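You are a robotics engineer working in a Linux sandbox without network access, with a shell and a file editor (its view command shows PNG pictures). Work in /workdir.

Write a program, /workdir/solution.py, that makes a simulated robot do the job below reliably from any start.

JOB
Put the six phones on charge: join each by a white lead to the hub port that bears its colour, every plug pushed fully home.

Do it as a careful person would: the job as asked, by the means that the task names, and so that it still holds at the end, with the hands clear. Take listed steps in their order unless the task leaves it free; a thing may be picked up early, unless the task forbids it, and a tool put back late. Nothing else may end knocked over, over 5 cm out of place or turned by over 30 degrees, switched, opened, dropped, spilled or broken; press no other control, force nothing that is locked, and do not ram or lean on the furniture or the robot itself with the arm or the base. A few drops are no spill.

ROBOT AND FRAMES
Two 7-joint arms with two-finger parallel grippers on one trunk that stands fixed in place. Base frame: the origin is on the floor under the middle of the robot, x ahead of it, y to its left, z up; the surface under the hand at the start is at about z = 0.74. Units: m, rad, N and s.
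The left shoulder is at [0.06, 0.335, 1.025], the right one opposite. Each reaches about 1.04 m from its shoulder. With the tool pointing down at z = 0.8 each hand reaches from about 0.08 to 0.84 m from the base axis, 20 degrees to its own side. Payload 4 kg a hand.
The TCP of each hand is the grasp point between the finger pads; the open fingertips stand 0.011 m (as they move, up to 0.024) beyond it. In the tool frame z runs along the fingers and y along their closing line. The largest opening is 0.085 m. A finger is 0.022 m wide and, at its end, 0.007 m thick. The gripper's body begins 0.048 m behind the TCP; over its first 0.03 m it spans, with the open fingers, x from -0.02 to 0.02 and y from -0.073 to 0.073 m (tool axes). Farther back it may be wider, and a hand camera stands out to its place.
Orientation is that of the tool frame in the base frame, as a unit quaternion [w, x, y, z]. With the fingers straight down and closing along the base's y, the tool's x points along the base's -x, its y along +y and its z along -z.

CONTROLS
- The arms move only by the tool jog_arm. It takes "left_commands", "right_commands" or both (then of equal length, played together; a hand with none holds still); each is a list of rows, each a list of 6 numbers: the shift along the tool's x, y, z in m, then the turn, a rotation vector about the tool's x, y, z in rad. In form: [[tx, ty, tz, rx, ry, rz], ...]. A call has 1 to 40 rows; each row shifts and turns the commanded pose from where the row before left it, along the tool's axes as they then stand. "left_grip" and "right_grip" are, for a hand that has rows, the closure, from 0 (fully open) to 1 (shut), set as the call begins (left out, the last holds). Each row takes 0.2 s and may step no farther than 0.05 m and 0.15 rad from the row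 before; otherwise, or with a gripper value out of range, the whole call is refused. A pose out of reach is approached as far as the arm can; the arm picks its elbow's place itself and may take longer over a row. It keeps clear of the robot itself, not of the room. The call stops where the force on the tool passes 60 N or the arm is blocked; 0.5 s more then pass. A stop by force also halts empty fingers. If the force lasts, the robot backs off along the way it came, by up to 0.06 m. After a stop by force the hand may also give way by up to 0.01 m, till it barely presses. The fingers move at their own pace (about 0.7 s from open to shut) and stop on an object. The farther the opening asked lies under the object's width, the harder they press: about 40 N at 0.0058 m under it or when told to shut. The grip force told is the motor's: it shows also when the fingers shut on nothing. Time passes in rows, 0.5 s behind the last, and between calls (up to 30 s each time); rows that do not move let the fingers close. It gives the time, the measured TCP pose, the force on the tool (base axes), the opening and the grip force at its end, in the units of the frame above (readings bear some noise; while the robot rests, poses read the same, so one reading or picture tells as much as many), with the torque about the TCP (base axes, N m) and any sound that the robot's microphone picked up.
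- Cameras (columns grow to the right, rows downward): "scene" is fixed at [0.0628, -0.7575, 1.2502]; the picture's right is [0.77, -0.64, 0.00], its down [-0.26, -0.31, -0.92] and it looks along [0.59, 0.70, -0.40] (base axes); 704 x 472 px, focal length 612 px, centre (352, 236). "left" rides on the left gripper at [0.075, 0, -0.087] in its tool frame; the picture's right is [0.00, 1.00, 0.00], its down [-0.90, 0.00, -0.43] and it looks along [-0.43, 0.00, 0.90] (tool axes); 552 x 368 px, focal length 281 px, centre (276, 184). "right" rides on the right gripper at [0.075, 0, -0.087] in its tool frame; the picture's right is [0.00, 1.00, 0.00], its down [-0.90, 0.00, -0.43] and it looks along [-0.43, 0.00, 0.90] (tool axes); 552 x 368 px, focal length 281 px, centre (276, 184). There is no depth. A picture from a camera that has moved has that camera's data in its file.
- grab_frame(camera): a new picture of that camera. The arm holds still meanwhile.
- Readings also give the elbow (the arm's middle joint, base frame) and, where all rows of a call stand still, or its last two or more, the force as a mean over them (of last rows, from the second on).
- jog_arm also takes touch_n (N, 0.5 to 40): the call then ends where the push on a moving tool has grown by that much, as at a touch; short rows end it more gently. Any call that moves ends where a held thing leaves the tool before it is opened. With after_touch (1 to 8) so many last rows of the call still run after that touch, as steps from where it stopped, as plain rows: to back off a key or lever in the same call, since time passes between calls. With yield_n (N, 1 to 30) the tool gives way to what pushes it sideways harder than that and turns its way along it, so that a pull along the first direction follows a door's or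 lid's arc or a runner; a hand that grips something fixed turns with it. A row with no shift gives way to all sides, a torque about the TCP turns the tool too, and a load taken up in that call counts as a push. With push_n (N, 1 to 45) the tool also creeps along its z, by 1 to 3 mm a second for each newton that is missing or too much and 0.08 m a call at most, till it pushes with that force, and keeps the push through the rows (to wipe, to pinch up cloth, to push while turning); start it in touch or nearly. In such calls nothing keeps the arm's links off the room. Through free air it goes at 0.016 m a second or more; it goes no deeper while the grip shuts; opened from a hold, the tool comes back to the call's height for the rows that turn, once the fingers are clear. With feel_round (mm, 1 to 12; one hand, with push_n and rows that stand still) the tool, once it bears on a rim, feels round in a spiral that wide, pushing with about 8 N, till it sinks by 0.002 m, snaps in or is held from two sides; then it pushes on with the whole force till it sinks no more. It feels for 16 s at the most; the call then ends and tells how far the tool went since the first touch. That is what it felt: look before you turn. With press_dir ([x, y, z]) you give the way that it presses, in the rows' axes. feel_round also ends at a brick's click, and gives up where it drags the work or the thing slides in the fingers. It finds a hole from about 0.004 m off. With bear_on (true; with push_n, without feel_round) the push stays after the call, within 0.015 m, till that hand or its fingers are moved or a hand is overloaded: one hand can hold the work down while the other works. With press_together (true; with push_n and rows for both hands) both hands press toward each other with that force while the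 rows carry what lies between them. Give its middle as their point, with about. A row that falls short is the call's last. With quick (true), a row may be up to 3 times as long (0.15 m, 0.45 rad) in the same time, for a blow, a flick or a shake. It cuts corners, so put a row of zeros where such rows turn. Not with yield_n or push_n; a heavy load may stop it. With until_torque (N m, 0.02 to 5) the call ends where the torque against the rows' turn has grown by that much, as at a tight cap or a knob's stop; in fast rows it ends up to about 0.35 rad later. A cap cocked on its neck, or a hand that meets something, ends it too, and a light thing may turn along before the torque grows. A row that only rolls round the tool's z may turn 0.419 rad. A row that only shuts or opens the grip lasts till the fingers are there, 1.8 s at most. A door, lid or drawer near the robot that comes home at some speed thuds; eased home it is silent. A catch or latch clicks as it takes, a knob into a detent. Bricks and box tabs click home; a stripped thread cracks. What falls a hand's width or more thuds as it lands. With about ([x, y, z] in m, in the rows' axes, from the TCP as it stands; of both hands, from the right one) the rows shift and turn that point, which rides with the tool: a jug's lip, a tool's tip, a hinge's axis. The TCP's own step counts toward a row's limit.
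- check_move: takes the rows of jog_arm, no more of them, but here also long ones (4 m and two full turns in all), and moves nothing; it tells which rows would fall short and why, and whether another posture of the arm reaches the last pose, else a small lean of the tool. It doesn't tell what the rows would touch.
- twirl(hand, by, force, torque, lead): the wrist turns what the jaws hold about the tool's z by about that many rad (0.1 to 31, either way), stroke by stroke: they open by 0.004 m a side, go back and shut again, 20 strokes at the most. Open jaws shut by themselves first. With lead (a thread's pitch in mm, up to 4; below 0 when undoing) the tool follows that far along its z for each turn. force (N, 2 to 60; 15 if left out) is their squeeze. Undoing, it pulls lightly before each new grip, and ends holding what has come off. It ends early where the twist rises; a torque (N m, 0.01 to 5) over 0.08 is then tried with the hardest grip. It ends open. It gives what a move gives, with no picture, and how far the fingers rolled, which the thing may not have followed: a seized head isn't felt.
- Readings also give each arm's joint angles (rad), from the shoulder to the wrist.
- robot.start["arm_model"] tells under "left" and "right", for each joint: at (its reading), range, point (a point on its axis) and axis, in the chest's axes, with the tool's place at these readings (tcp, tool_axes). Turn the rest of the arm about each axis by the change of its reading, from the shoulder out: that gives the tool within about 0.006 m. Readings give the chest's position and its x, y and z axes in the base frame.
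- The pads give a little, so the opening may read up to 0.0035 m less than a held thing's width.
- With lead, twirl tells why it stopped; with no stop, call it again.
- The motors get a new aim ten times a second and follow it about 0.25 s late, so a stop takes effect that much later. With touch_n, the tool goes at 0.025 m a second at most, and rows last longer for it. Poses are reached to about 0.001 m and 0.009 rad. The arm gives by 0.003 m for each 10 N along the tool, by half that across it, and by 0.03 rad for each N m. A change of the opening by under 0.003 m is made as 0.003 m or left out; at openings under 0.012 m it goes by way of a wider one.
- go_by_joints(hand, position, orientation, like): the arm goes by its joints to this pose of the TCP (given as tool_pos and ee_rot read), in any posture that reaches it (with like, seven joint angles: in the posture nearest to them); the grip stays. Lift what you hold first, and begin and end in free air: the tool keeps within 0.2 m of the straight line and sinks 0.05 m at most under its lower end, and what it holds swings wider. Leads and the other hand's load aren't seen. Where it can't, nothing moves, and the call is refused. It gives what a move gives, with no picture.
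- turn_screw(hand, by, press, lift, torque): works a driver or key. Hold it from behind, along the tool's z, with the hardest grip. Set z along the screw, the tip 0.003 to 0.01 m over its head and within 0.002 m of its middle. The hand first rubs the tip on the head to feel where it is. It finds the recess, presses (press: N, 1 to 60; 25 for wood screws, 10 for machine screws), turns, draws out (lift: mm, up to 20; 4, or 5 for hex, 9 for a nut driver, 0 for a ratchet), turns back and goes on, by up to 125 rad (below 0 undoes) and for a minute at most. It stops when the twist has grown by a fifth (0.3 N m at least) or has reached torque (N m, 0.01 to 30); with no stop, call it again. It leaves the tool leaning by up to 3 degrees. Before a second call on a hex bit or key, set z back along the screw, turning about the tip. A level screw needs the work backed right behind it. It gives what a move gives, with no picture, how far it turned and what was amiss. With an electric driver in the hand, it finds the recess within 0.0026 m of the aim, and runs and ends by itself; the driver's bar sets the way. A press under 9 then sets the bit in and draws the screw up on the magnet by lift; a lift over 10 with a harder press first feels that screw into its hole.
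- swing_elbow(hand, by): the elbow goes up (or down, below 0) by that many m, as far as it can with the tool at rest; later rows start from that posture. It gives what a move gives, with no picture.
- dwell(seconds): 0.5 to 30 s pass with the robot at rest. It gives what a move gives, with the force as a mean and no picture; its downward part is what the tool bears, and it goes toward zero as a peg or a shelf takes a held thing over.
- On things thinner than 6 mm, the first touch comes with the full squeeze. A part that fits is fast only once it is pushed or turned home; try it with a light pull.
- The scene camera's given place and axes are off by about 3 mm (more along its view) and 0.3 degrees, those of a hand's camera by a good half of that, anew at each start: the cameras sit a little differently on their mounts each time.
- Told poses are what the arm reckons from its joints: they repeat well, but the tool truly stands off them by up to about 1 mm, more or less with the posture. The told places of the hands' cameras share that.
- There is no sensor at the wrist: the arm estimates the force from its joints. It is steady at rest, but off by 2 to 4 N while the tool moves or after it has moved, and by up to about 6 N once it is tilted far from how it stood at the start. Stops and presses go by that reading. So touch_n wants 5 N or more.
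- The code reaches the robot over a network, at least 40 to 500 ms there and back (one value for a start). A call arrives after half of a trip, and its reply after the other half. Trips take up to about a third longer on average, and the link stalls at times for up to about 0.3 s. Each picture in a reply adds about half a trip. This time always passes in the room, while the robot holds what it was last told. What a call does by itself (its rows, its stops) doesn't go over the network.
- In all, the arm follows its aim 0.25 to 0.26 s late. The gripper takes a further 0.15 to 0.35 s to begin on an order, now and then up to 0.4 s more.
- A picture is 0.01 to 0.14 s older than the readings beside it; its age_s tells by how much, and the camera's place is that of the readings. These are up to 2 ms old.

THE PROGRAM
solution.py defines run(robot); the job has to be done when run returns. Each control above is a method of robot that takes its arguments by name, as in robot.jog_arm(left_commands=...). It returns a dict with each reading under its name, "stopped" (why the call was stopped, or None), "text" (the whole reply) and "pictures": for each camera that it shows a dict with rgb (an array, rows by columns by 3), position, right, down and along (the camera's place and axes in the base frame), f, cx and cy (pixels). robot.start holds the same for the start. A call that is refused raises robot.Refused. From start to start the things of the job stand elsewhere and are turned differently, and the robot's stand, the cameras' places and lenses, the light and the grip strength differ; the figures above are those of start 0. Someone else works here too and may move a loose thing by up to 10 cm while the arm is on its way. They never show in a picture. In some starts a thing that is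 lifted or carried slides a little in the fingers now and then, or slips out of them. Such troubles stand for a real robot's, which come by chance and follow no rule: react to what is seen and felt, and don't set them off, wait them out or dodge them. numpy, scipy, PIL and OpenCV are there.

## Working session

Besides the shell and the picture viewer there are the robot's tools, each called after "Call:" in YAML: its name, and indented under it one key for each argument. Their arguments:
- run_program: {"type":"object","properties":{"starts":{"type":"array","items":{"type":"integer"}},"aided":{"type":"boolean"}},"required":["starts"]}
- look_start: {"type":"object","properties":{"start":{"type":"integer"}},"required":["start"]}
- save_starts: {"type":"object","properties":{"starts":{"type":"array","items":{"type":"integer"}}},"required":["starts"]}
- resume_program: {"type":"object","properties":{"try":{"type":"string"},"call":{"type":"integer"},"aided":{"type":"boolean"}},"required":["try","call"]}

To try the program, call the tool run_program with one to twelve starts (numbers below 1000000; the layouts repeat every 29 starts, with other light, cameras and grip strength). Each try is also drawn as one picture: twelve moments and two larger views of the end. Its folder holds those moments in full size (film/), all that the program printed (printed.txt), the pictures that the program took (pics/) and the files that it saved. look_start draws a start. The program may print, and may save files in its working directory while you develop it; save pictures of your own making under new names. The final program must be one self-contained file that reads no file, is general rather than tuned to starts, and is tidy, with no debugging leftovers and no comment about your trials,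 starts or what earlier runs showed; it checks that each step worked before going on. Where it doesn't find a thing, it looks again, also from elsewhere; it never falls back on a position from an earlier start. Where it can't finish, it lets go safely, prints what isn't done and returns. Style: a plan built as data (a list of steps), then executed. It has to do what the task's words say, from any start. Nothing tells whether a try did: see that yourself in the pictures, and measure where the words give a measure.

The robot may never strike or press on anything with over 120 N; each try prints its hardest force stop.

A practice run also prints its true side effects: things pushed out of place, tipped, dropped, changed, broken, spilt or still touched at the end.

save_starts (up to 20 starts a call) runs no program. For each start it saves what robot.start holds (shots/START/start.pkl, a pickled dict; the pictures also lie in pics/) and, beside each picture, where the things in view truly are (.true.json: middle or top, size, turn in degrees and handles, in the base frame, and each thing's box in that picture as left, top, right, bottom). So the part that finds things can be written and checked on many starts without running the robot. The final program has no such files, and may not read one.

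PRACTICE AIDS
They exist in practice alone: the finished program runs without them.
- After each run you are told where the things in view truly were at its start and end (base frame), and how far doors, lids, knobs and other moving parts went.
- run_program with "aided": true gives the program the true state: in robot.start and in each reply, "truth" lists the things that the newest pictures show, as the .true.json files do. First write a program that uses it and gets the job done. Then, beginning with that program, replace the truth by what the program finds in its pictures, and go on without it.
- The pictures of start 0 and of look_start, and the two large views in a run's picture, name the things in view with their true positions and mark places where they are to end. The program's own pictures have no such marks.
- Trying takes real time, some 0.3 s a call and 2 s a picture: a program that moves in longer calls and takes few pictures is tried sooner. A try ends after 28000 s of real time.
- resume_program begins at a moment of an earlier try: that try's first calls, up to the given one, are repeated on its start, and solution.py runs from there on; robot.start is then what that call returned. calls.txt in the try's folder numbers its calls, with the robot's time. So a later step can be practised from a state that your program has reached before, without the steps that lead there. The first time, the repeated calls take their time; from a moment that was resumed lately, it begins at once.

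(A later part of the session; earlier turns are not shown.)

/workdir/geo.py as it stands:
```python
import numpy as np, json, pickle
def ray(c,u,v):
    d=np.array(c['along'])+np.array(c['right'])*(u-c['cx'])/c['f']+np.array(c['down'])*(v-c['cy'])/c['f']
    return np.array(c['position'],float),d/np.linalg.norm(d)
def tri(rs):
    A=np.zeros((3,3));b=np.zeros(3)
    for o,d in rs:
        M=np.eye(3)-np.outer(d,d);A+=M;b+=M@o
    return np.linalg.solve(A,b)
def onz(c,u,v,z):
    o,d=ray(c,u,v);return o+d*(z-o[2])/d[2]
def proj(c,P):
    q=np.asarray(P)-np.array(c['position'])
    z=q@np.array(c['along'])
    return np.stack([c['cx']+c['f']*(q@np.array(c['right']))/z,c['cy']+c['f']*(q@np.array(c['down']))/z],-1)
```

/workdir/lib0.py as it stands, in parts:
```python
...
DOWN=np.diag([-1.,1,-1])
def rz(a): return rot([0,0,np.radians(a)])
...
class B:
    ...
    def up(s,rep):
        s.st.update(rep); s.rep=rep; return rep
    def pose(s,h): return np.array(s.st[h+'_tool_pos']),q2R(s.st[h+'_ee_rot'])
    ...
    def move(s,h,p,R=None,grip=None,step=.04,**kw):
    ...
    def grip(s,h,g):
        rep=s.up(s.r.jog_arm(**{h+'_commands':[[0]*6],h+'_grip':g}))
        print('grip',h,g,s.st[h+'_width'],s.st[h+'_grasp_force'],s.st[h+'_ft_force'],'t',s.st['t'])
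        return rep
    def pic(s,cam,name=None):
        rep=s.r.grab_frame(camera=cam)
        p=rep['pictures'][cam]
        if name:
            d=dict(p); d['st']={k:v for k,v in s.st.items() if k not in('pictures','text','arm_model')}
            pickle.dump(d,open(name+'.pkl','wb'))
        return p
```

```bash
cd /workdir; ls runs/003_start0 runs/003_start0/*/ | head -70; head -30 runs/003_start0/printed.txt; head -20 runs/003_start0/calls.txt; cat > mont.py <<'E'
import sys,pickle,numpy as np,cv2
# mont.py out scale cols file[:x0,y0,x1,y1] ...
out,s,cols=sys.argv[1],float(sys.argv[2]),int(sys.argv[3])
ims=[]
for a in sys.argv[4:]:
    f,_,c=a.partition(':')
    im=pickle.load(open(f,'rb'))['rgb'][...,::-1] if f.endswith('pkl') else cv2.imread(f)
    if c:
        x0,y0,x1,y1=map(int,c.split(','));im=im[y0:y1,x0:x1]
    im=cv2.resize(np.ascontiguousarray(im),None,fx=s,fy=s,interpolation=cv2.INTER_CUBIC if s>=1 else cv2.INTER_AREA)
    cv2.putText(im,f.split('/')[-1].rsplit('.',1)[0],(4,16),0,0.55,(0,255,255),1)
    ims.append(im)
h=max(i.shape[0] for i in ims);w=max(i.shape[1] for i in ims)
W=np.zeros((h*((len(ims)+cols-1)//cols),w*min(cols,len(ims)),3),np.uint8)
for k,i in enumerate(ims): W[k//cols*h:k//cols*h+i.shape[0],k%cols*w:k%cols*w+i.shape[1]]=i
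cv2.imwrite(out,W)
E
cd runs/003_start0; python3 ../../mont.py ../../v/a.png 1.2 3 a{0,1,2,3,4,5,7,8,9}.pkl
```

```text
runs/003_start0:
a0.pkl
a1.pkl
a10.pkl
a2.pkl
a3.pkl
a4.pkl
a5.pkl
a6.pkl
a7.pkl
a8.pkl
a9.pkl
calls.txt
film
film.png
pics
printed.txt
solution.py

runs/003_start0/film/:
00_0s.png
01_6s.png
02_6s.png
03_12s.png
04_12s.png
05_17s.png
06_17s.png
07_24s.png
08_24s.png
09_29s.png
10_29s.png
11_33s.png

runs/003_start0/pics/:
000_left.json
000_left.png
000_right.json
000_right.png
000_scene.json
000_scene.png
003_right.json
003_right.png
004_right.json
004_right.png
009_right.json
009_right.png
011_right.json
011_right.png
015_right.json
015_right.png
017_right.json
017_right.png
019_right.json
019_right.png
021_left.json
021_left.png
024_left.json
024_left.png
027_left.json
027_left.png
030_left.json
030_left.png
039_left.json
039_left.png
/workdir/runs/003_start0 ['.link', 'solution.py', 'printed.txt', 'pics']
move left [0.45 0.35 1.05] err mm [ 0.2 -1.  -0.4] deg [-0.23  0.11  0.  ] F [-1.1, -0.9, 0.9] w 0.0853 None t 1.6
dict_keys(['stopped', 'text', 't', 'left_tool_pos', 'left_ee_rot', 'left_ft_force', 'left_moment', 'left_width', 'left_grasp_force', 'left_joint angles', 'left_elbow', 'right_tool_pos', 'right_ee_rot', 'right_ft_force', 'right_moment', 'right_width', 'right_grasp_force', 'right_joint angles', 'right_elbow', "left joints allow a turn about the tool's z of", 'chest position', 'chest axes', 'truth', 'pictures'])
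t: 1.6
left_tool_pos: [0.4502, 0.349, 1.0496]
left_ee_rot: [-0.001, 0.0, 1.0, -0.002]
left_ft_force: [-1.1, -0.9, 0.9]
left_moment: [0.12, -0.18, -0.05]
left_width: 0.0853
left_grasp_force: 0.0
left_joint angles: [-0.471, 0.25, -0.534, 1.599, 0.127, 1.332, 3.061]
left_elbow: [0.1471, 0.3809, 1.4331]
right_tool_pos: [0.403, -0.2217, 1.0943]
right_ee_rot: [0.001, -0.001, 1.0, 0.001]
right_ft_force: [0.7, -0.6, -0.2]
right_moment: [0.1, 0.1, 0.02]
right_width: 0.0853
right_grasp_force: 0.0
right_joint angles: [-0.663, 0.335, -1.312, 1.557, 0.325, 1.497, 2.482]
right_elbow: [0.1589, -0.4201, 1.4241]
left joints allow a turn about the tool's z of: [0.0, -6.283]
chest position: [-0.0, 0.0, 1.0248]
chest axes: [[1.0, 0.0, 0.0], [0.0, 1.0, 0.0], [0.0, 0.0, 1.0]]
dict_keys([])
move right [ 0.5  -0.1   0.95] err mm [ 0.4 -1.6  0.2] deg [ 0.11 -0.11  0.  ] F [-1.2, 0.6, -0.2] w 0.0853 None t 4.1
dict_keys(['stopped', 'text', 'taken', 'truth', 'pictures']) taken
move right [ 0.53 -0.11  0.95] err mm [0.4 1.  0.1] deg [-0.16  0.06 -0.33] F [0.4, -1.9, -2.3] w 0.0853 None t 6.0
move right [ 0.5  -0.11  0.92] err mm [-0.3  0.2  0.5] deg [0.   0.23 0.46] F [1.4, 1.3, 0.0] w 0.0853 None t 7.1
move right [ 0.5   -0.11   0.815] err mm [-0.4  0.  -0.8] deg [-0.11  0.11 -0.11] F [0.6, 0.1, -1.3] w 0.0853 None t 8.2
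move right [ 0.53  -0.11   0.815] err mm [ 0.2 -0.5 -0.2] deg [ 0.    0.   -0.11] F [-0.6, -0.3, -1.0] w 0.0853 None t 9.0
1 1.6 s jog_arm
2 4.1 s jog_arm
3 4.2 s grab_frame
4 4.2 s grab_frame
5 6.0 s jog_arm
6 7.1 s jog_arm
7 8.2 s jog_arm
8 8.3 s grab_frame
9 9.0 s jog_arm
10 9.1 s grab_frame
11 10.5 s jog_arm
12 11.6 s jog_arm
13 11.7 s grab_frame
14 12.4 s jog_arm
15 12.5 s grab_frame
16 13.7 s jog_arm
17 13.8 s grab_frame
18 16.3 s jog_arm
19 16.4 s grab_frame
20 17.5 s jog_arm
```

View /workdir/v/a.png

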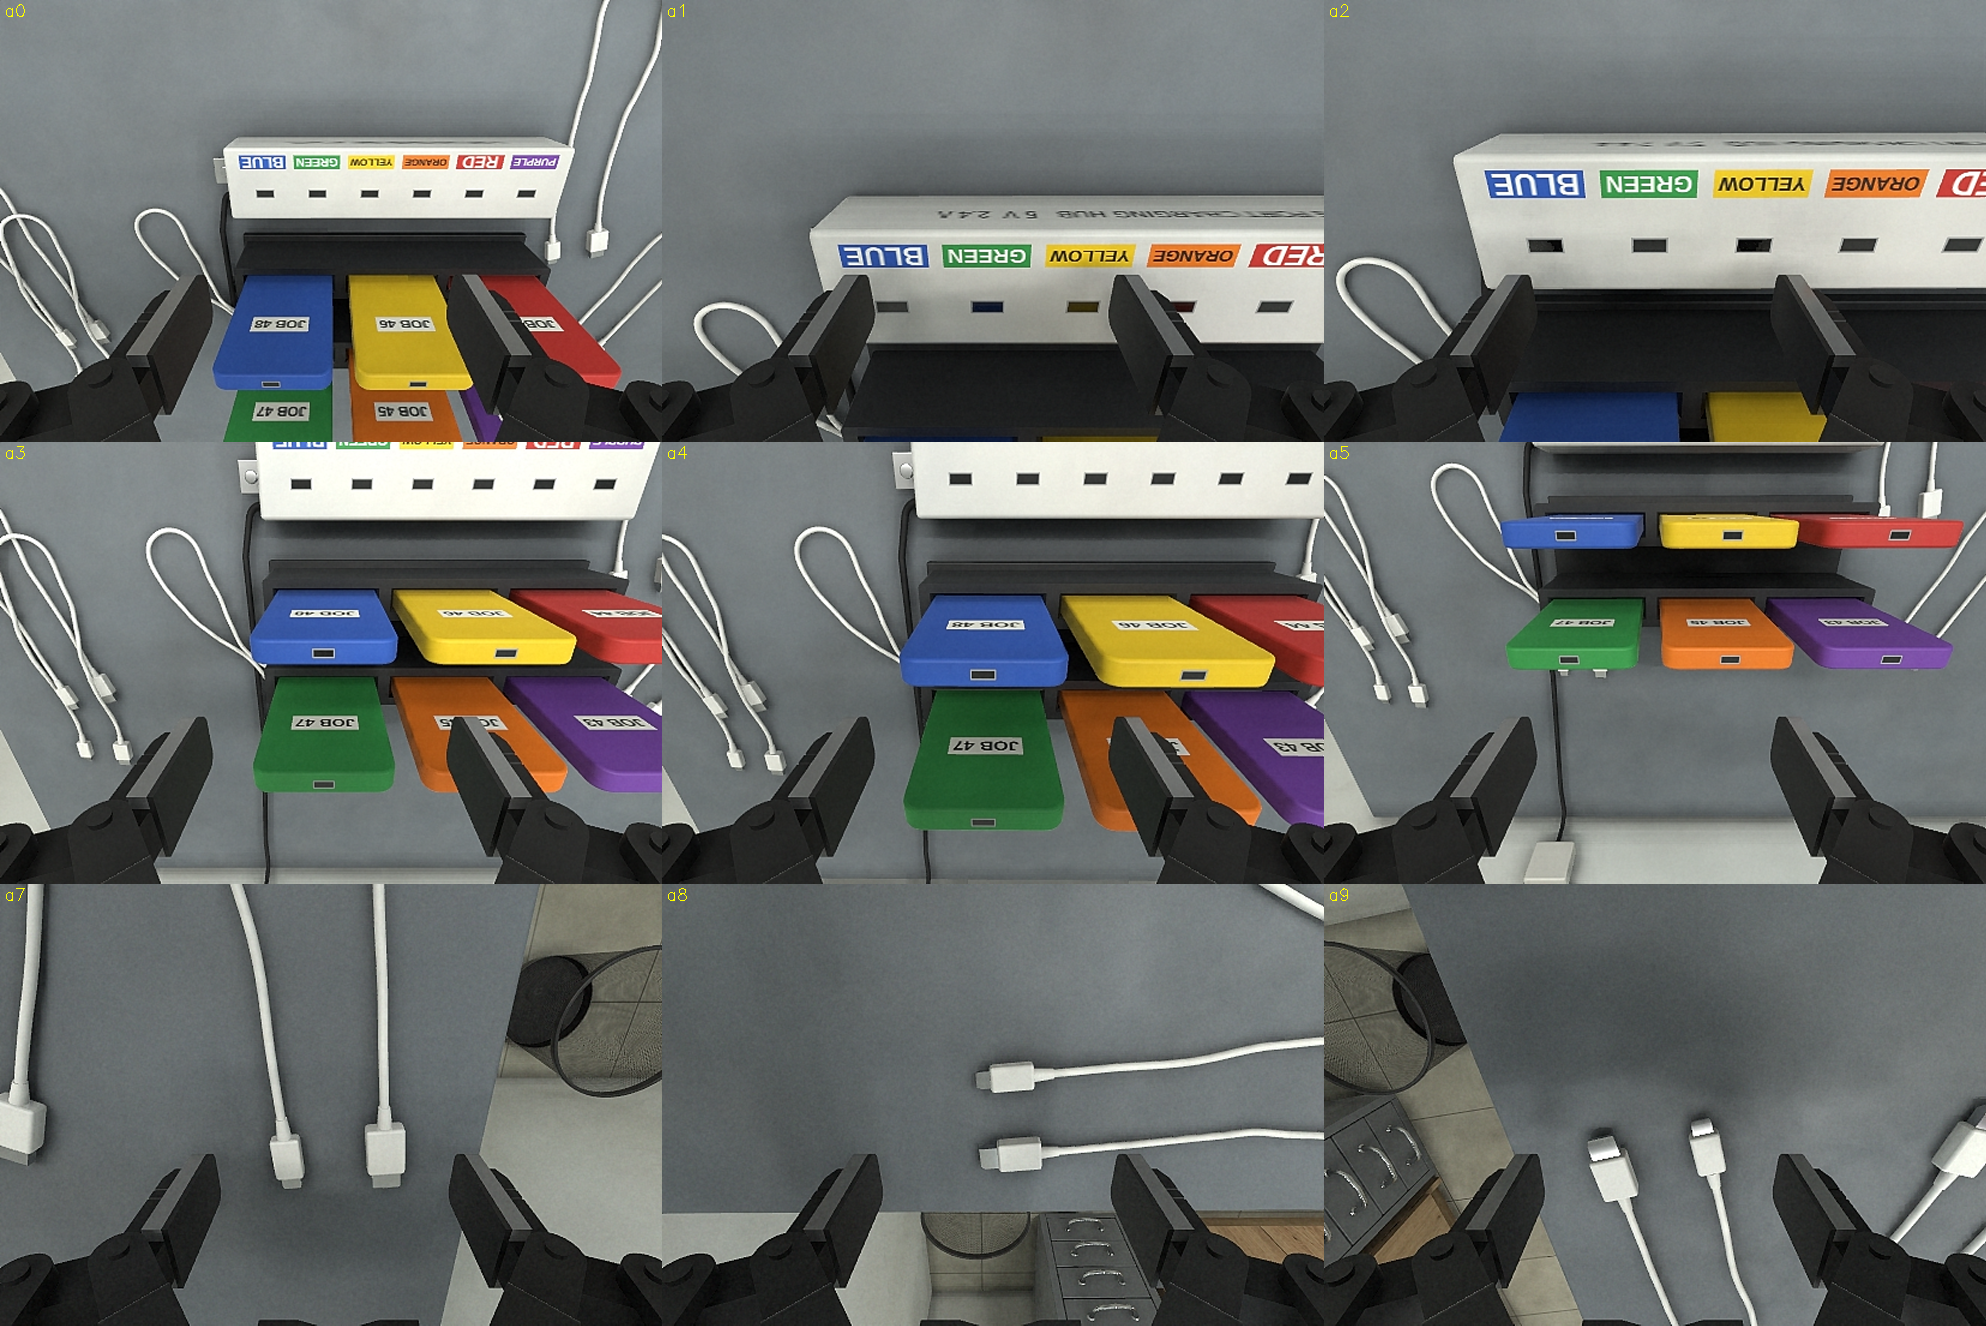

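```bash
cd /workdir/runs/003_start0; python3 ../../mont.py ../../v/a.png 5 3 a2.pkl:150,170,290,240 a4.pkl:220,160,360,230 a5.pkl:270,50,410,120 a7.pkl:210,180,350,270 a8.pkl:240,130,380,250 a9.pkl:200,185,340,285; cd ../..; python3 - <<'E'
from geo import *
np.set_printoptions(precision=4,suppress=True)
c=pickle.load(open('runs/003_start0/a8.pkl','rb'))
print(c['position'],c['st']['left_tool_pos'])
E
```

```text
[0.7614 0.2613 0.8869] [0.7602, 0.3353, 0.7994]
```

View /workdir/v/a.png

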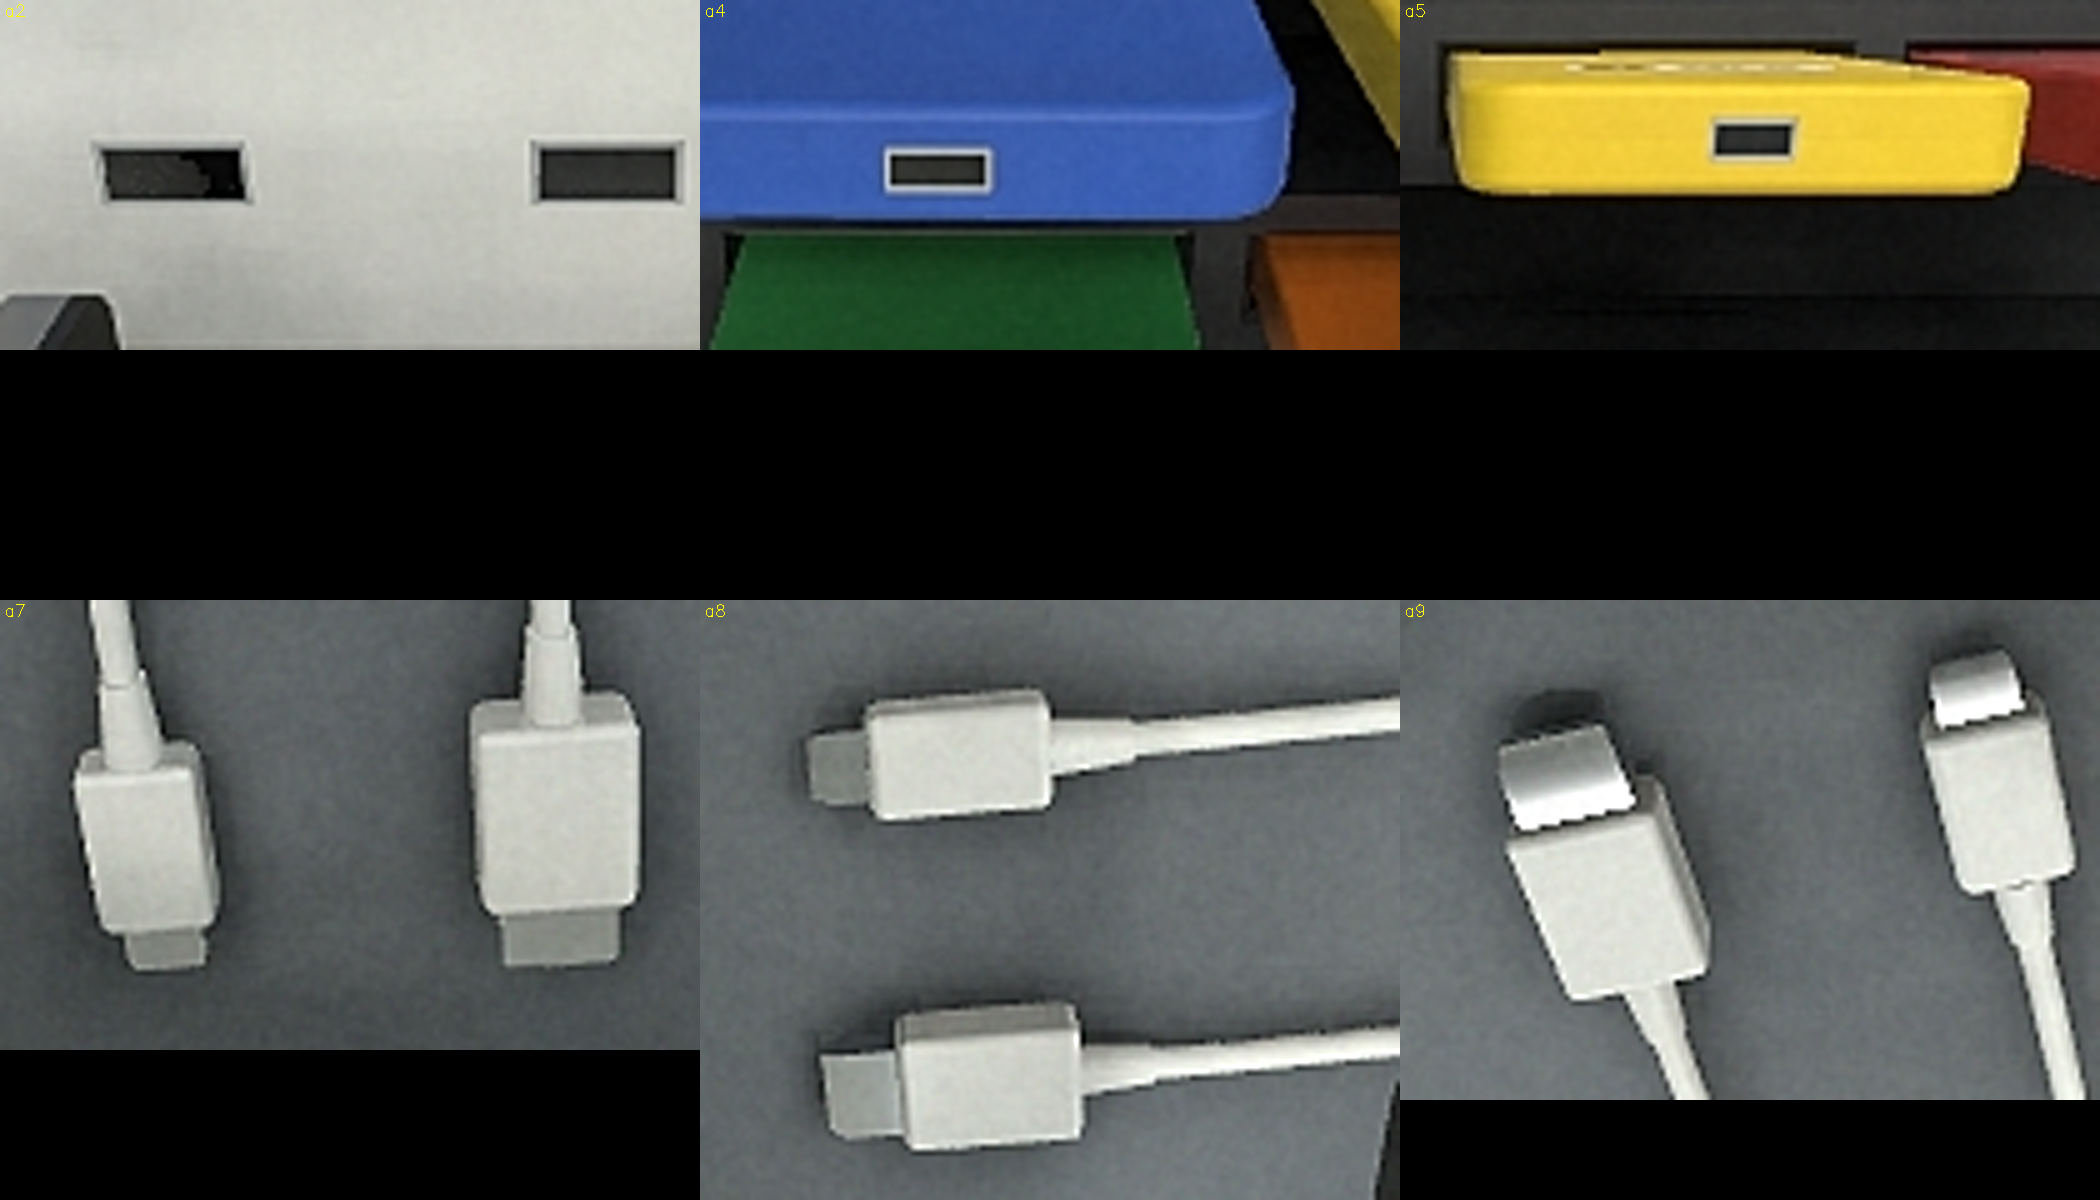

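```bash
cd /workdir; python3 - <<'E'
from geo import *
np.set_printoptions(precision=4,suppress=True)
def L(n): return pickle.load(open(f'runs/003_start0/{n}.pkl','rb'))
def px(n,x0,y0,ox,oy): return lambda x,y,z: onz(L(n),x0+(x-ox)/5,y0+(y-oy)/5,z)
a8=px('a8',240,130,700,600)
print('small body',[a8(*p,.747) for p in [(868,712),(1048,700),(1052,808),(876,822)]])
print('small tip',[a8(*p,.745) for p in [(806,738),(812,806)]],'relief end',a8(1136,738,.7435))
print('large body',[a8(*p,.748) for p in [(898,1040),(1080,1030),(1082,1138),(906,1152)]])
print('large tip',[a8(*p,.746) for p in [(822,1062),(832,1140)]],'relief end',a8(1156,1062,.744))
a2=px('a2',150,170,0,0)
print('hub port',[a2(*p,.781) for p in [(538,148),(678,148),(676,200),(540,200)]],[a2(*p,.781) for p in [(531,141),(685,141),(683,206),(533,206)]])
a4=px('a4',220,160,700,0)
print('ph port',[a4(*p,.897) for p in [(889,155),(987,155),(986,186),(890,186)]],[a4(*p,.897) for p in [(883,147),(994,147),(992,193),(885,193)]],a4(940,115,.897),a4(940,218,.897))
E
cat > kin.py <<'E'
import numpy as np,pickle
from scipy.spatial.transform import Rotation as Rot
class Chain:
    def __init__(s,m,chest):
        s.at=np.array(m['at']);s.rng=np.array(m['range']);s.pt=np.array(m['point'])+chest;s.ax=np.array(m['axis']);s.ax/=np.linalg.norm(s.ax,axis=1)[:,None]
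        s.tcp=np.array(m['tcp'])+chest;s.R=np.array(m['tool_axes']).T
    def fk(s,q):
        R=np.eye(3);t=np.zeros(3);P=[];A=[]
        Rs=Rot.from_rotvec(s.ax*(q-s.at)[:,None]).as_matrix()
        for i in range(7):
            P.append(R@s.pt[i]+t);A.append(R@s.ax[i])
            t=t+R@(s.pt[i]-Rs[i]@s.pt[i]);R=R@Rs[i]
        return R@s.tcp+t,R@s.R,np.array(P),np.array(A)
    def ik(s,p,R,q,it=80,margin=.05):
        q=np.array(q,float)
        for _ in range(it):
            p0,R0,P,A=s.fk(q)
            e=np.r_[p-p0,.3*Rot.from_matrix(R@R0.T).as_rotvec()]
            if np.linalg.norm(e)<2e-4: return q
            J=np.r_[np.cross(A,p0-P).T,.3*A.T]
            dq=J.T@np.linalg.solve(J@J.T+1e-3*np.eye(6),e)
            dq*=min(1,.3/np.abs(dq).max())
            q=np.clip(q+dq,s.rng[:,0]+margin,s.rng[:,1]-margin)
        return None
def load(h,st=0):
    d=pickle.load(open(f'shots/{st}/start.pkl','rb'))
    return Chain(d['arm_model'][h],np.array(d['chest position']))
E
python3 - <<'E'
from kin import *
np.set_printoptions(precision=3,suppress=True,linewidth=150)
for h in ['left','right']:
    c=load(h)
    p,R,P,A=c.fk(np.zeros(7));print(h,p,'\n',R,'\n',np.c_[P,A])
E
```

```text
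small body [array([0.7622, 0.3098, 0.747 ]), array([0.7434, 0.3086, 0.747 ]), array([0.7424, 0.3208, 0.747 ]), array([0.7614, 0.3224, 0.747 ])]
small tip [array([0.7688, 0.3134, 0.745 ]), array([0.7684, 0.3213, 0.745 ])] relief end [0.7332 0.3141 0.7435]
large body [array([0.759 , 0.3496, 0.748 ]), array([0.7379, 0.3483, 0.748 ]), array([0.7367, 0.3636, 0.748 ]), array([0.758 , 0.3655, 0.748 ])]
large tip [array([0.7679, 0.3539, 0.746 ]), array([0.767 , 0.3652, 0.746 ])] relief end [0.7277 0.3554 0.744 ]
hub port [array([ 0.5214, -0.1192,  0.781 ]), array([ 0.5215, -0.1056,  0.781 ]), array([ 0.5273, -0.1057,  0.781 ]), array([ 0.5273, -0.1192,  0.781 ])] [array([ 0.5206, -0.1199,  0.781 ]), array([ 0.5207, -0.1049,  0.781 ]), array([ 0.528, -0.105,  0.781]), array([ 0.528 , -0.1199,  0.781 ])]
ph port [array([ 0.5991, -0.1421,  0.897 ]), array([ 0.599 , -0.1323,  0.897 ]), array([ 0.6026, -0.1324,  0.897 ]), array([ 0.6026, -0.1421,  0.897 ])] [array([ 0.5982, -0.1427,  0.897 ]), array([ 0.5981, -0.1316,  0.897 ]), array([ 0.6034, -0.1318,  0.897 ]), array([ 0.6034, -0.1427,  0.897 ])] [ 0.5946 -0.137   0.897 ] [ 0.6063 -0.1371  0.897 ]
left [0.06  0.329 2.069] 
 [[-1. -0. -0.]
 [ 0. -1.  0.]
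 [-0.  0.  1.]] 
 [[ 0.06   0.33   0.896  0.     0.    -1.   ]
 [ 0.06   0.335  1.025 -0.     1.     0.   ]
 [ 0.06   0.342  1.235  0.    -0.     1.   ]
 [ 0.06   0.335  1.446 -0.     1.    -0.   ]
 [ 0.06   0.329  1.654  0.    -0.     1.   ]
 [ 0.06   0.329  1.76   0.     1.     0.   ]
 [ 0.06   0.329  1.927 -0.     0.     1.   ]]
right [ 0.06  -0.329  2.069] 
 [[-1. -0.  0.]
 [ 0. -1.  0.]
 [ 0.  0.  1.]] 
 [[ 0.06  -0.33   0.896  0.     0.     1.   ]
 [ 0.06  -0.335  1.025  0.     1.     0.   ]
 [ 0.06  -0.342  1.235  0.     0.    -1.   ]
 [ 0.06  -0.335  1.446  0.     1.    -0.   ]
 [ 0.06  -0.329  1.654  0.     0.    -1.   ]
 [ 0.06  -0.329  1.76   0.     1.    -0.   ]
 [ 0.06  -0.329  1.927 -0.    -0.    -1.   ]]
```

View /workdir/runs/003_start0/film.png

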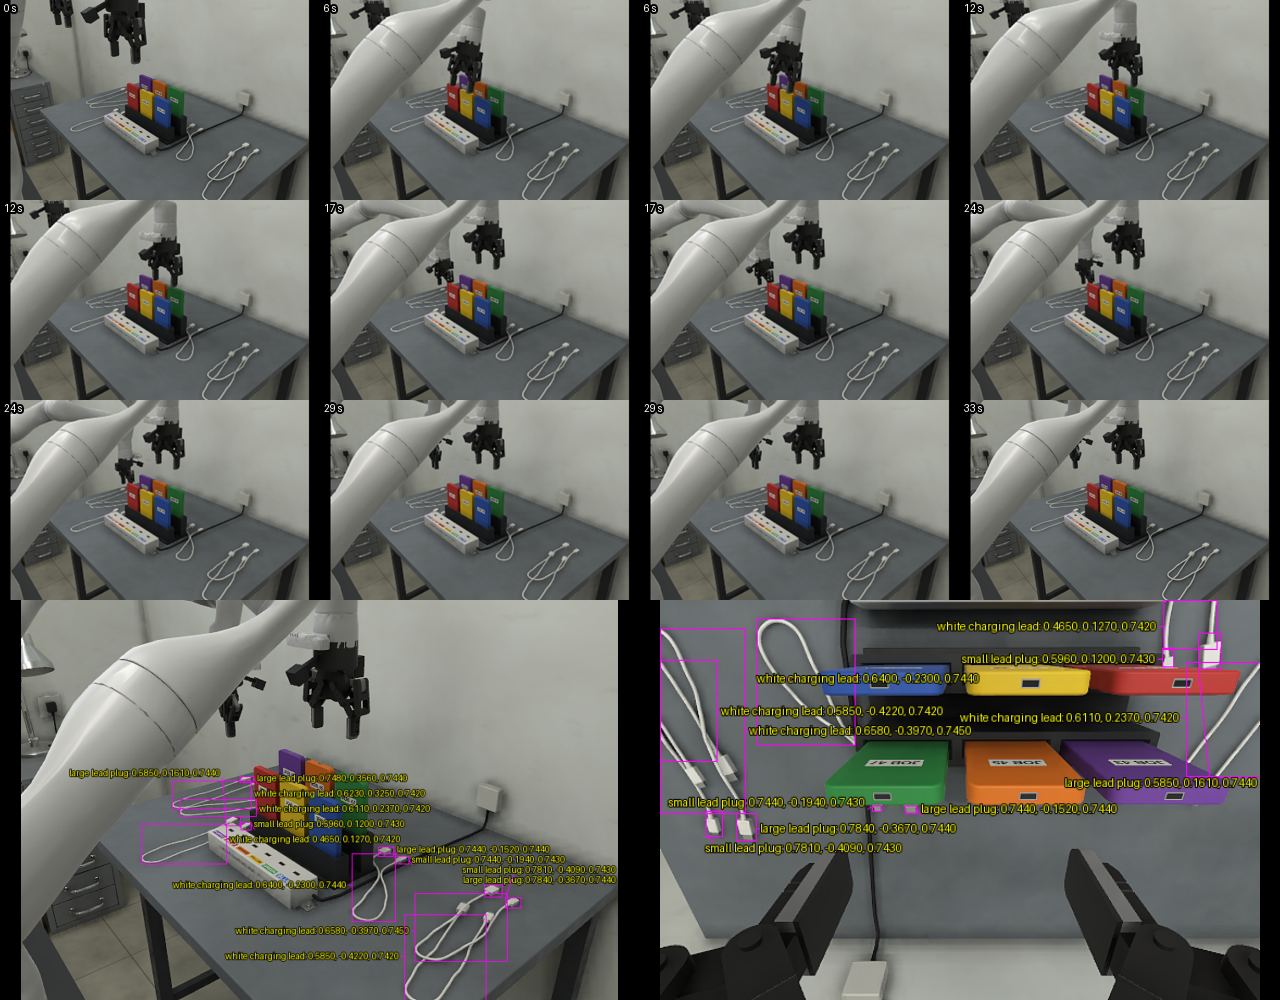

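```bash
cd /workdir; cat >> lib0.py <<'E'
def tilted(yaw,al):
    a=np.radians(al)
    return rz(yaw)@np.array([[np.cos(a),0,np.sin(a)],[0,-1,0],[np.sin(a),0,-np.cos(a)]]).T
def look(cam,target,up):
    "tool pose whose camera sits at cam and looks at target, with the tool's +x on the side of up"
    al=np.array(target,float)-cam; al/=np.linalg.norm(al)
    d=-(np.array(up,float)-al*(al@up)); d/=np.linalg.norm(d)
    C=np.c_[np.cross(d,al),d,al]
    s,c=0.4307,0.9025
    T=np.array([[0,1,0],[-c,0,-s],[-s,0,c]]).T
    R=C@T.T
    return np.array(cam)-R@[0.075,0,-0.087],R
def fine(b,h,p,R=None,tol=3e-4):
    for i in range(4):
        b.move(h,p,R)
        if np.linalg.norm(b.pose(h)[0]-p)<tol: break
def say(b,h): print('   ',b.st[h+'_joint angles'],[l for l in b.rep['text'].split('\n') if not l.startswith(('left_','right_','chest','t:'))])
E
cat lib0.py > solution.py; cat >> solution.py <<'E'
def run(robot):
    b=B(robot);h='left'
    t=time.time()
    b.move(h,[0.66,0.28,0.9],rz(90)@DOWN,grip=0.8);say(b,h)
    b.move(h,[0.82,0.25,0.80],tilted(0,0));say(b,h)
    b.move(h,[0.82,0.25,0.775],tilted(0,0))
    b.move(h,[0.82,0.25,0.755],step=.002,touch_n=6);say(b,h)
    print(b.up(robot.dwell(seconds=0.5))['text'])
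    b.move(h,[0.82,0.25,0.80])
    b.move(h,[0.82,0.25,0.78],tilted(0,45));say(b,h)
    b.move(h,[0.82,0.25,0.755],step=.002,touch_n=6);say(b,h)
    b.pic(h,'b0');b.pic('scene','s0')
    zt=b.pose(h)[0][2]
    b.move(h,[0.82,0.25,0.82],grip=0.65)
    R=tilted(5,45); a=rz(5)@[1,0,0]
    c=np.array([0.748,0.356,0.74])
    corner=c+a*(-0.006)+[0,0,0.0005]
    p=corner-R@[-0.011,0,0.024]; print('p',p,'zt',zt)
    b.move(h,p+[0,0,0.04],R);say(b,h)
    b.pic(h,'b1')
    fine(b,h,p+[0,0,0.003],R)
    p[2]=zt+0.001
    fine(b,h,p,R)
    b.pic(h,'b2')
    b.grip(h,1.0);say(b,h)
    b.pic(h,'b3')
    b.move(h,p+[0,0,0.05],R)
    b.pic(h,'b4')
    b.move(h,[0.62,0.30,1.0],R);say(b,h)
    b.pic('scene','s1')
    b.move(h,[0.6,0.25,1.28],R);say(b,h)
    b.pic('scene','s2')
    for i in range(3):
        b.up(robot.dwell(seconds=0.7)); b.pic('scene','s3%d'%i)
        print([ (x['centre'],x.get('yaw'),x.get('tilt')) for x in robot.grab_frame(camera='scene')['truth'] if x['centre'][2]>0.76])
    b.pic(h,'b5')
    print('real',time.time()-t)
E
```

```text
(no output)
```

Call:
run_program:
  starts: [0]
  aided: true

```text
start 0: the program ran to its end; ended at 38 s after 40 calls; force stops 0; side effects: charge lead a is still touched; picture: runs/004_start0/film.png
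truly, at the start (base frame, m): white charging lead middle [0.623, 0.325, 0.742]; large lead plug middle [0.748, 0.356, 0.744], turned -85.0 degrees; small lead plug middle [0.751, 0.314, 0.743], turned -85.0 degrees; white charging lead middle [0.611, 0.237, 0.742]; large lead plug middle [0.735, 0.205, 0.744], turned -114.0 degrees; small lead plug middle [0.718, 0.167, 0.743], turned -114.0 degrees; white charging lead middle [0.465, 0.127, 0.742]; large lead plug middle [0.585, 0.161, 0.744], turned -75.0 degrees; small lead plug middle [0.596, 0.12, 0.743], turned -75.0 degrees; white charging lead middle [0.64, -0.23, 0.744]; large lead plug middle [0.744, -0.152, 0.744], turned -89.0 degrees; small lead plug middle [0.744, -0.194, 0.743], turned -89.0 degrees; white charging lead middle [0.658, -0.397, 0.745]; large lead plug middle [0.784, -0.367, 0.744], turned -94.0 degrees; small lead plug middle [0.781, -0.409, 0.743], turned -94.0 degrees; white charging lead middle [0.585, -0.422, 0.742]
truly, at the end (base frame, m): white charging lead middle [0.551, 0.252, 1.06]; large lead plug middle [0.615, 0.251, 1.258], turned -86.0 degrees; small lead plug middle [0.544, 0.239, 0.828], turned 103.0 degrees; white charging lead middle [0.608, 0.231, 0.742]; white charging lead middle [0.465, 0.127, 0.742]; large lead plug middle [0.585, 0.161, 0.744], turned -75.0 degrees; small lead plug middle [0.596, 0.12, 0.743], turned -75.0 degrees; white charging lead middle [0.64, -0.23, 0.744]; large lead plug middle [0.744, -0.152, 0.744], turned -89.0 degrees; small lead plug middle [0.744, -0.194, 0.743], turned -89.0 degrees; white charging lead middle [0.658, -0.397, 0.745]; large lead plug middle [0.784, -0.367, 0.744], turned -94.0 degrees; small lead plug middle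 [0.781, -0.409, 0.743], turned -94.0 degrees; white charging lead middle [0.585, -0.422, 0.742]; large lead plug middle [0.702, -0.367, 0.744], turned -74.0 degrees; small lead plug middle [0.713, -0.408, 0.743], turned -74.0 degrees
.9 -0.8] deg [-0.11 -0.   -0.04] F [0.3, -1.5, 0.3] w 0.0296 None t 19.5
p [0.7329 0.3547 0.7652] zt 0.7648
move left [0.7329 0.3547 0.8052] err mm [ 0.3346 -0.3759  0.7513] deg [ 0.09 -0.07 -0.13] F [1.0, -0.3, 0.9] w 0.0296 None t 21.0
    [-0.11, 0.85, -0.143, 1.831, -0.372, -0.347, 0.38] ["left joints allow a turn about the tool's z of: [5.76, -5.585]"]
move left [0.7329 0.3547 0.7682] err mm [-0.3654 -0.4759 -0.0487] deg [0.06 0.04 0.24] F [0.5, -1.5, 2.0] w 0.0291 None t 22.0
move left [0.7329 0.3547 0.7682] err mm [-0.3654 -0.3759  0.0513] deg [-0.04  0.03  0.19] F [0.5, -1.6, 2.2] w 0.0291 None t 22.7
move left [0.7329 0.3547 0.7682] err mm [0.2346 0.8241 0.2513] deg [ 0.03  0.03 -0.27] F [0.3, -0.6, 2.1] w 0.0296 None t 23.5
move left [0.7329 0.3547 0.7682] err mm [ 0.1346 -0.9759 -0.2487] deg [ 0.03  0.03 -0.27] F [0.2, 0.0, 1.1] w 0.0296 None t 24.2
move left [0.7329 0.3547 0.7658] err mm [0.1346 0.7241 0.1   ] deg [0.06 0.04 0.24] F [0.4, -0.3, 1.5] w 0.0291 None t 25.0
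move left [0.7329 0.3547 0.7658] err mm [-0.2654  0.4241 -0.4   ] deg [0.06 0.04 0.24] F [0.2, -0.2, 1.4] w 0.0291 None t 25.8
move left [0.7329 0.3547 0.7658] err mm [-0.1654 -0.8759 -0.1   ] deg [-0.32 -0.34 -0.3 ] F [0.3, 0.7, 1.0] w 0.0296 None t 26.5
move left [0.7329 0.3547 0.7658] err mm [0.1346 0.7241 0.1   ] deg [0.06 0.04 0.24] F [0.5, 0.8, 0.7] w 0.0296 None t 27.2
grip left 1.0 0.0159 39.8 [0.5, 1.0, 0.9] t 28.5
    [-0.122, 0.942, -0.162, 1.822, -0.339, -0.431, 0.356] ["left joints allow a turn about the tool's z of: [5.585, -5.411]"]
move left [0.7329 0.3547 0.8158] err mm [-0.4654 -1.1759  0.1   ] deg [-0.02  0.03 -0.17] F [0.1, -0.6, -0.6] w 0.0159 None t 29.6
move left [0.62 0.3  1.  ] err mm [1.2 0.2 0.1] deg [-0.19  0.03  0.26] F [0.8, 0.3, 0.6] w 0.0159 None t 31.7
    [0.653, 0.304, 0.649, 2.051, -0.637, 0.084, 0.422] ["left joints allow a turn about the tool's z of: [4.538, -4.189]"]
move left [0.6  0.25 1.28] err mm [-0.1 -0.1 -0.5] deg [-0.07  0.29 -0.06] F [1.6, 0.2, -0.3] w 0.0159 None t 34.0
    [1.506, 0.157, 1.47, 1.356, -0.028, 0.998, -0.183] ["left joints allow a turn about the tool's z of: [3.316, -3.491]"]
[([0.535, 0.254, 1.063], None, None), ([0.615, 0.251, 1.258], -86.0, 90), ([0.504, 0.242, 0.833], 92.0, 7)]
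[([0.546, 0.253, 1.061], None, None), ([0.615, 0.251, 1.258], -86.0, 90), ([0.532, 0.24, 0.829], 101.0, 2)]
[([0.55, 0.252, 1.06], None, None), ([0.615, 0.251, 1.258], -86.0, 90), ([0.543, 0.239, 0.828], 102.0, 1)]
real 50.05825686454773
```

```bash
cd /workdir/runs/004_start0; head -42 printed.txt | grep -v '^right\|^chest'; python3 ../../mont.py ../../v/a.png 0.9 3 b{1,2,3,4,5}.pkl s1.pkl s2.pkl s32.pkl s0.pkl
```

```text
move left [0.66 0.28 0.9 ] err mm [ 0.2 -0.9 -0.4] deg [-0.08 -0.08  0.16] F [-0.6, 1.7, -0.6] w 0.0176 None t 3.2
    [0.058, 0.815, -0.052, 1.096, 0.038, 1.23, 1.464] ["left joints allow a turn about the tool's z of: [1.92, -5.061]"]
move left [0.82 0.25 0.8 ] err mm [-34.7   6.7  21.1] deg [  0.    -0.23 -18.89] F [-0.7, 0.2, -0.3] w 0.0176 None t 6.1
    [0.101, 1.408, 0.206, 0.033, -0.206, 1.695, 0.234] ['left hand out of reach, approached as far as the arm can: row 10 (row 10: joint 4 at its end (1 is at the shoulder); short by 0.009 m and 0.07 rad)', "left joints allow a turn about the tool's z of: [2.793, -3.316]"]
move left [0.82  0.25  0.775] err mm [-32.1   5.6  38.1] deg [  0.46  -0.58 -15.76] F [-1.3, -0.1, -0.6] w 0.0176 None t 7.4
move left [0.82  0.25  0.755] err mm [-27.    4.4  45.5] deg [-0.32 -0.65 -0.  ] F [-1.1, -0.3, 0.7] w 0.0176 None t 10.1
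    [0.108, 1.44, 0.419, 0.019, -0.414, 1.663, 0.176] ['left hand out of reach, approached as far as the arm can: row 8 (row 8: joint 4 at its end (1 is at the shoulder); short by 0.003 m and 0.0 rad)', "left joints allow a turn about the tool's z of: [2.793, -3.142]"]
t: 11.1
left_tool_pos: [0.7931, 0.2549, 0.801]
left_ee_rot: [-0.001, 0.991, -0.137, 0.011]
left_ft_force: [-1.1, 0.0, 0.8]
left_mean force: [-1.09, -0.04, 0.76]
left_moment: [0.01, -0.12, 0.0]
left_width: 0.0176
left_grasp_force: 0.1
left_joint angles: [0.106, 1.438, 0.417, 0.019, -0.415, 1.663, 0.178]
left_elbow: [0.4761, 0.292, 1.0782]
move left [0.82 0.25 0.8 ] err mm [-26.5   4.4   1.2] deg [-0.02 -0.11 -0.  ] F [-1.3, 0.0, 0.7] w 0.0176 None t 12.3
move left [0.82 0.25 0.78] err mm [-0.7 -0.2  0.1] deg [ 0.11 -0.03  0.04] F [0.3, -0.6, 0.1] w 0.0176 None t 15.0
    [0.171, 1.009, 0.042, 1.484, -0.564, -0.152, 0.428] ["left joints allow a turn about the tool's z of: [6.109, -5.76]"]
move left [0.82  0.25  0.755] err mm [0.8 0.2 9.8] deg [0. 0. 0.] F [0.7, -0.1, 1.1] w 0.0176 stopped in row 11 (left hand): the force on the tool changed by as much as was asked; the commanded pose now lies on the row's line, as far along as the tool got t 17.9
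    [0.155, 1.04, 0.019, 1.475, -0.545, -0.18, 0.422] ["left joints allow a turn about the tool's z of: [5.934, -5.76]", "stopped in row 11 (left hand): the force on the tool changed by as much as was asked; the commanded pose now lies on the row's line, as far along as the tool got"]
move left [0.82 0.25 0.82] err mm [-0.1  0.9 -0.8] deg [-0.11 -0.   -0.04] F [0.3, -1.5, 0.3] w 0.0296 None t 19.5
p [0.7329 0.3547 0.7652] zt 0.7648
move left [0.7329 0.3547 0.8052] err mm [ 0.3346 -0.3759  0.7513] deg [ 0.09 -0.07 -0.13] F [1.0, -0.3, 0.9] w 0.0296 None t 21.0
    [-0.11, 0.85, -0.143, 1.831, -0.372, -0.347, 0.38] ["left joints allow a turn about the tool's z of: [5.76, -5.585]"]
move left [0.7329 0.3547 0.7682] err mm [-0.3654 -0.4759 -0.0487] deg [0.06 0.04 0.24] F [0.5, -1.5, 2.0] w 0.0291 None t 22.0
move left [0.7329 0.3547 0.7682] err mm [-0.3654 -0.3759  0.0513] deg [-0.04  0.03  0.19] F [0.5, -1.6, 2.2] w 0.0291 None t 22.7
move left [0.7329 0.3547 0.7682] err mm [0.2346 0.8241 0.2513] deg [ 0.03  0.03 -0.27] F [0.3, -0.6, 2.1] w 0.0296 None t 23.5
move left [0.7329 0.3547 0.7682] err mm [ 0.1346 -0.9759 -0.2487] deg [ 0.03  0.03 -0.27] F [0.2, 0.0, 1.1] w 0.0296 None t 24.2
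move left [0.7329 0.3547 0.7658] err mm [0.1346 0.7241 0.1   ] deg [0.06 0.04 0.24] F [0.4, -0.3, 1.5] w 0.0291 None t 25.0
```

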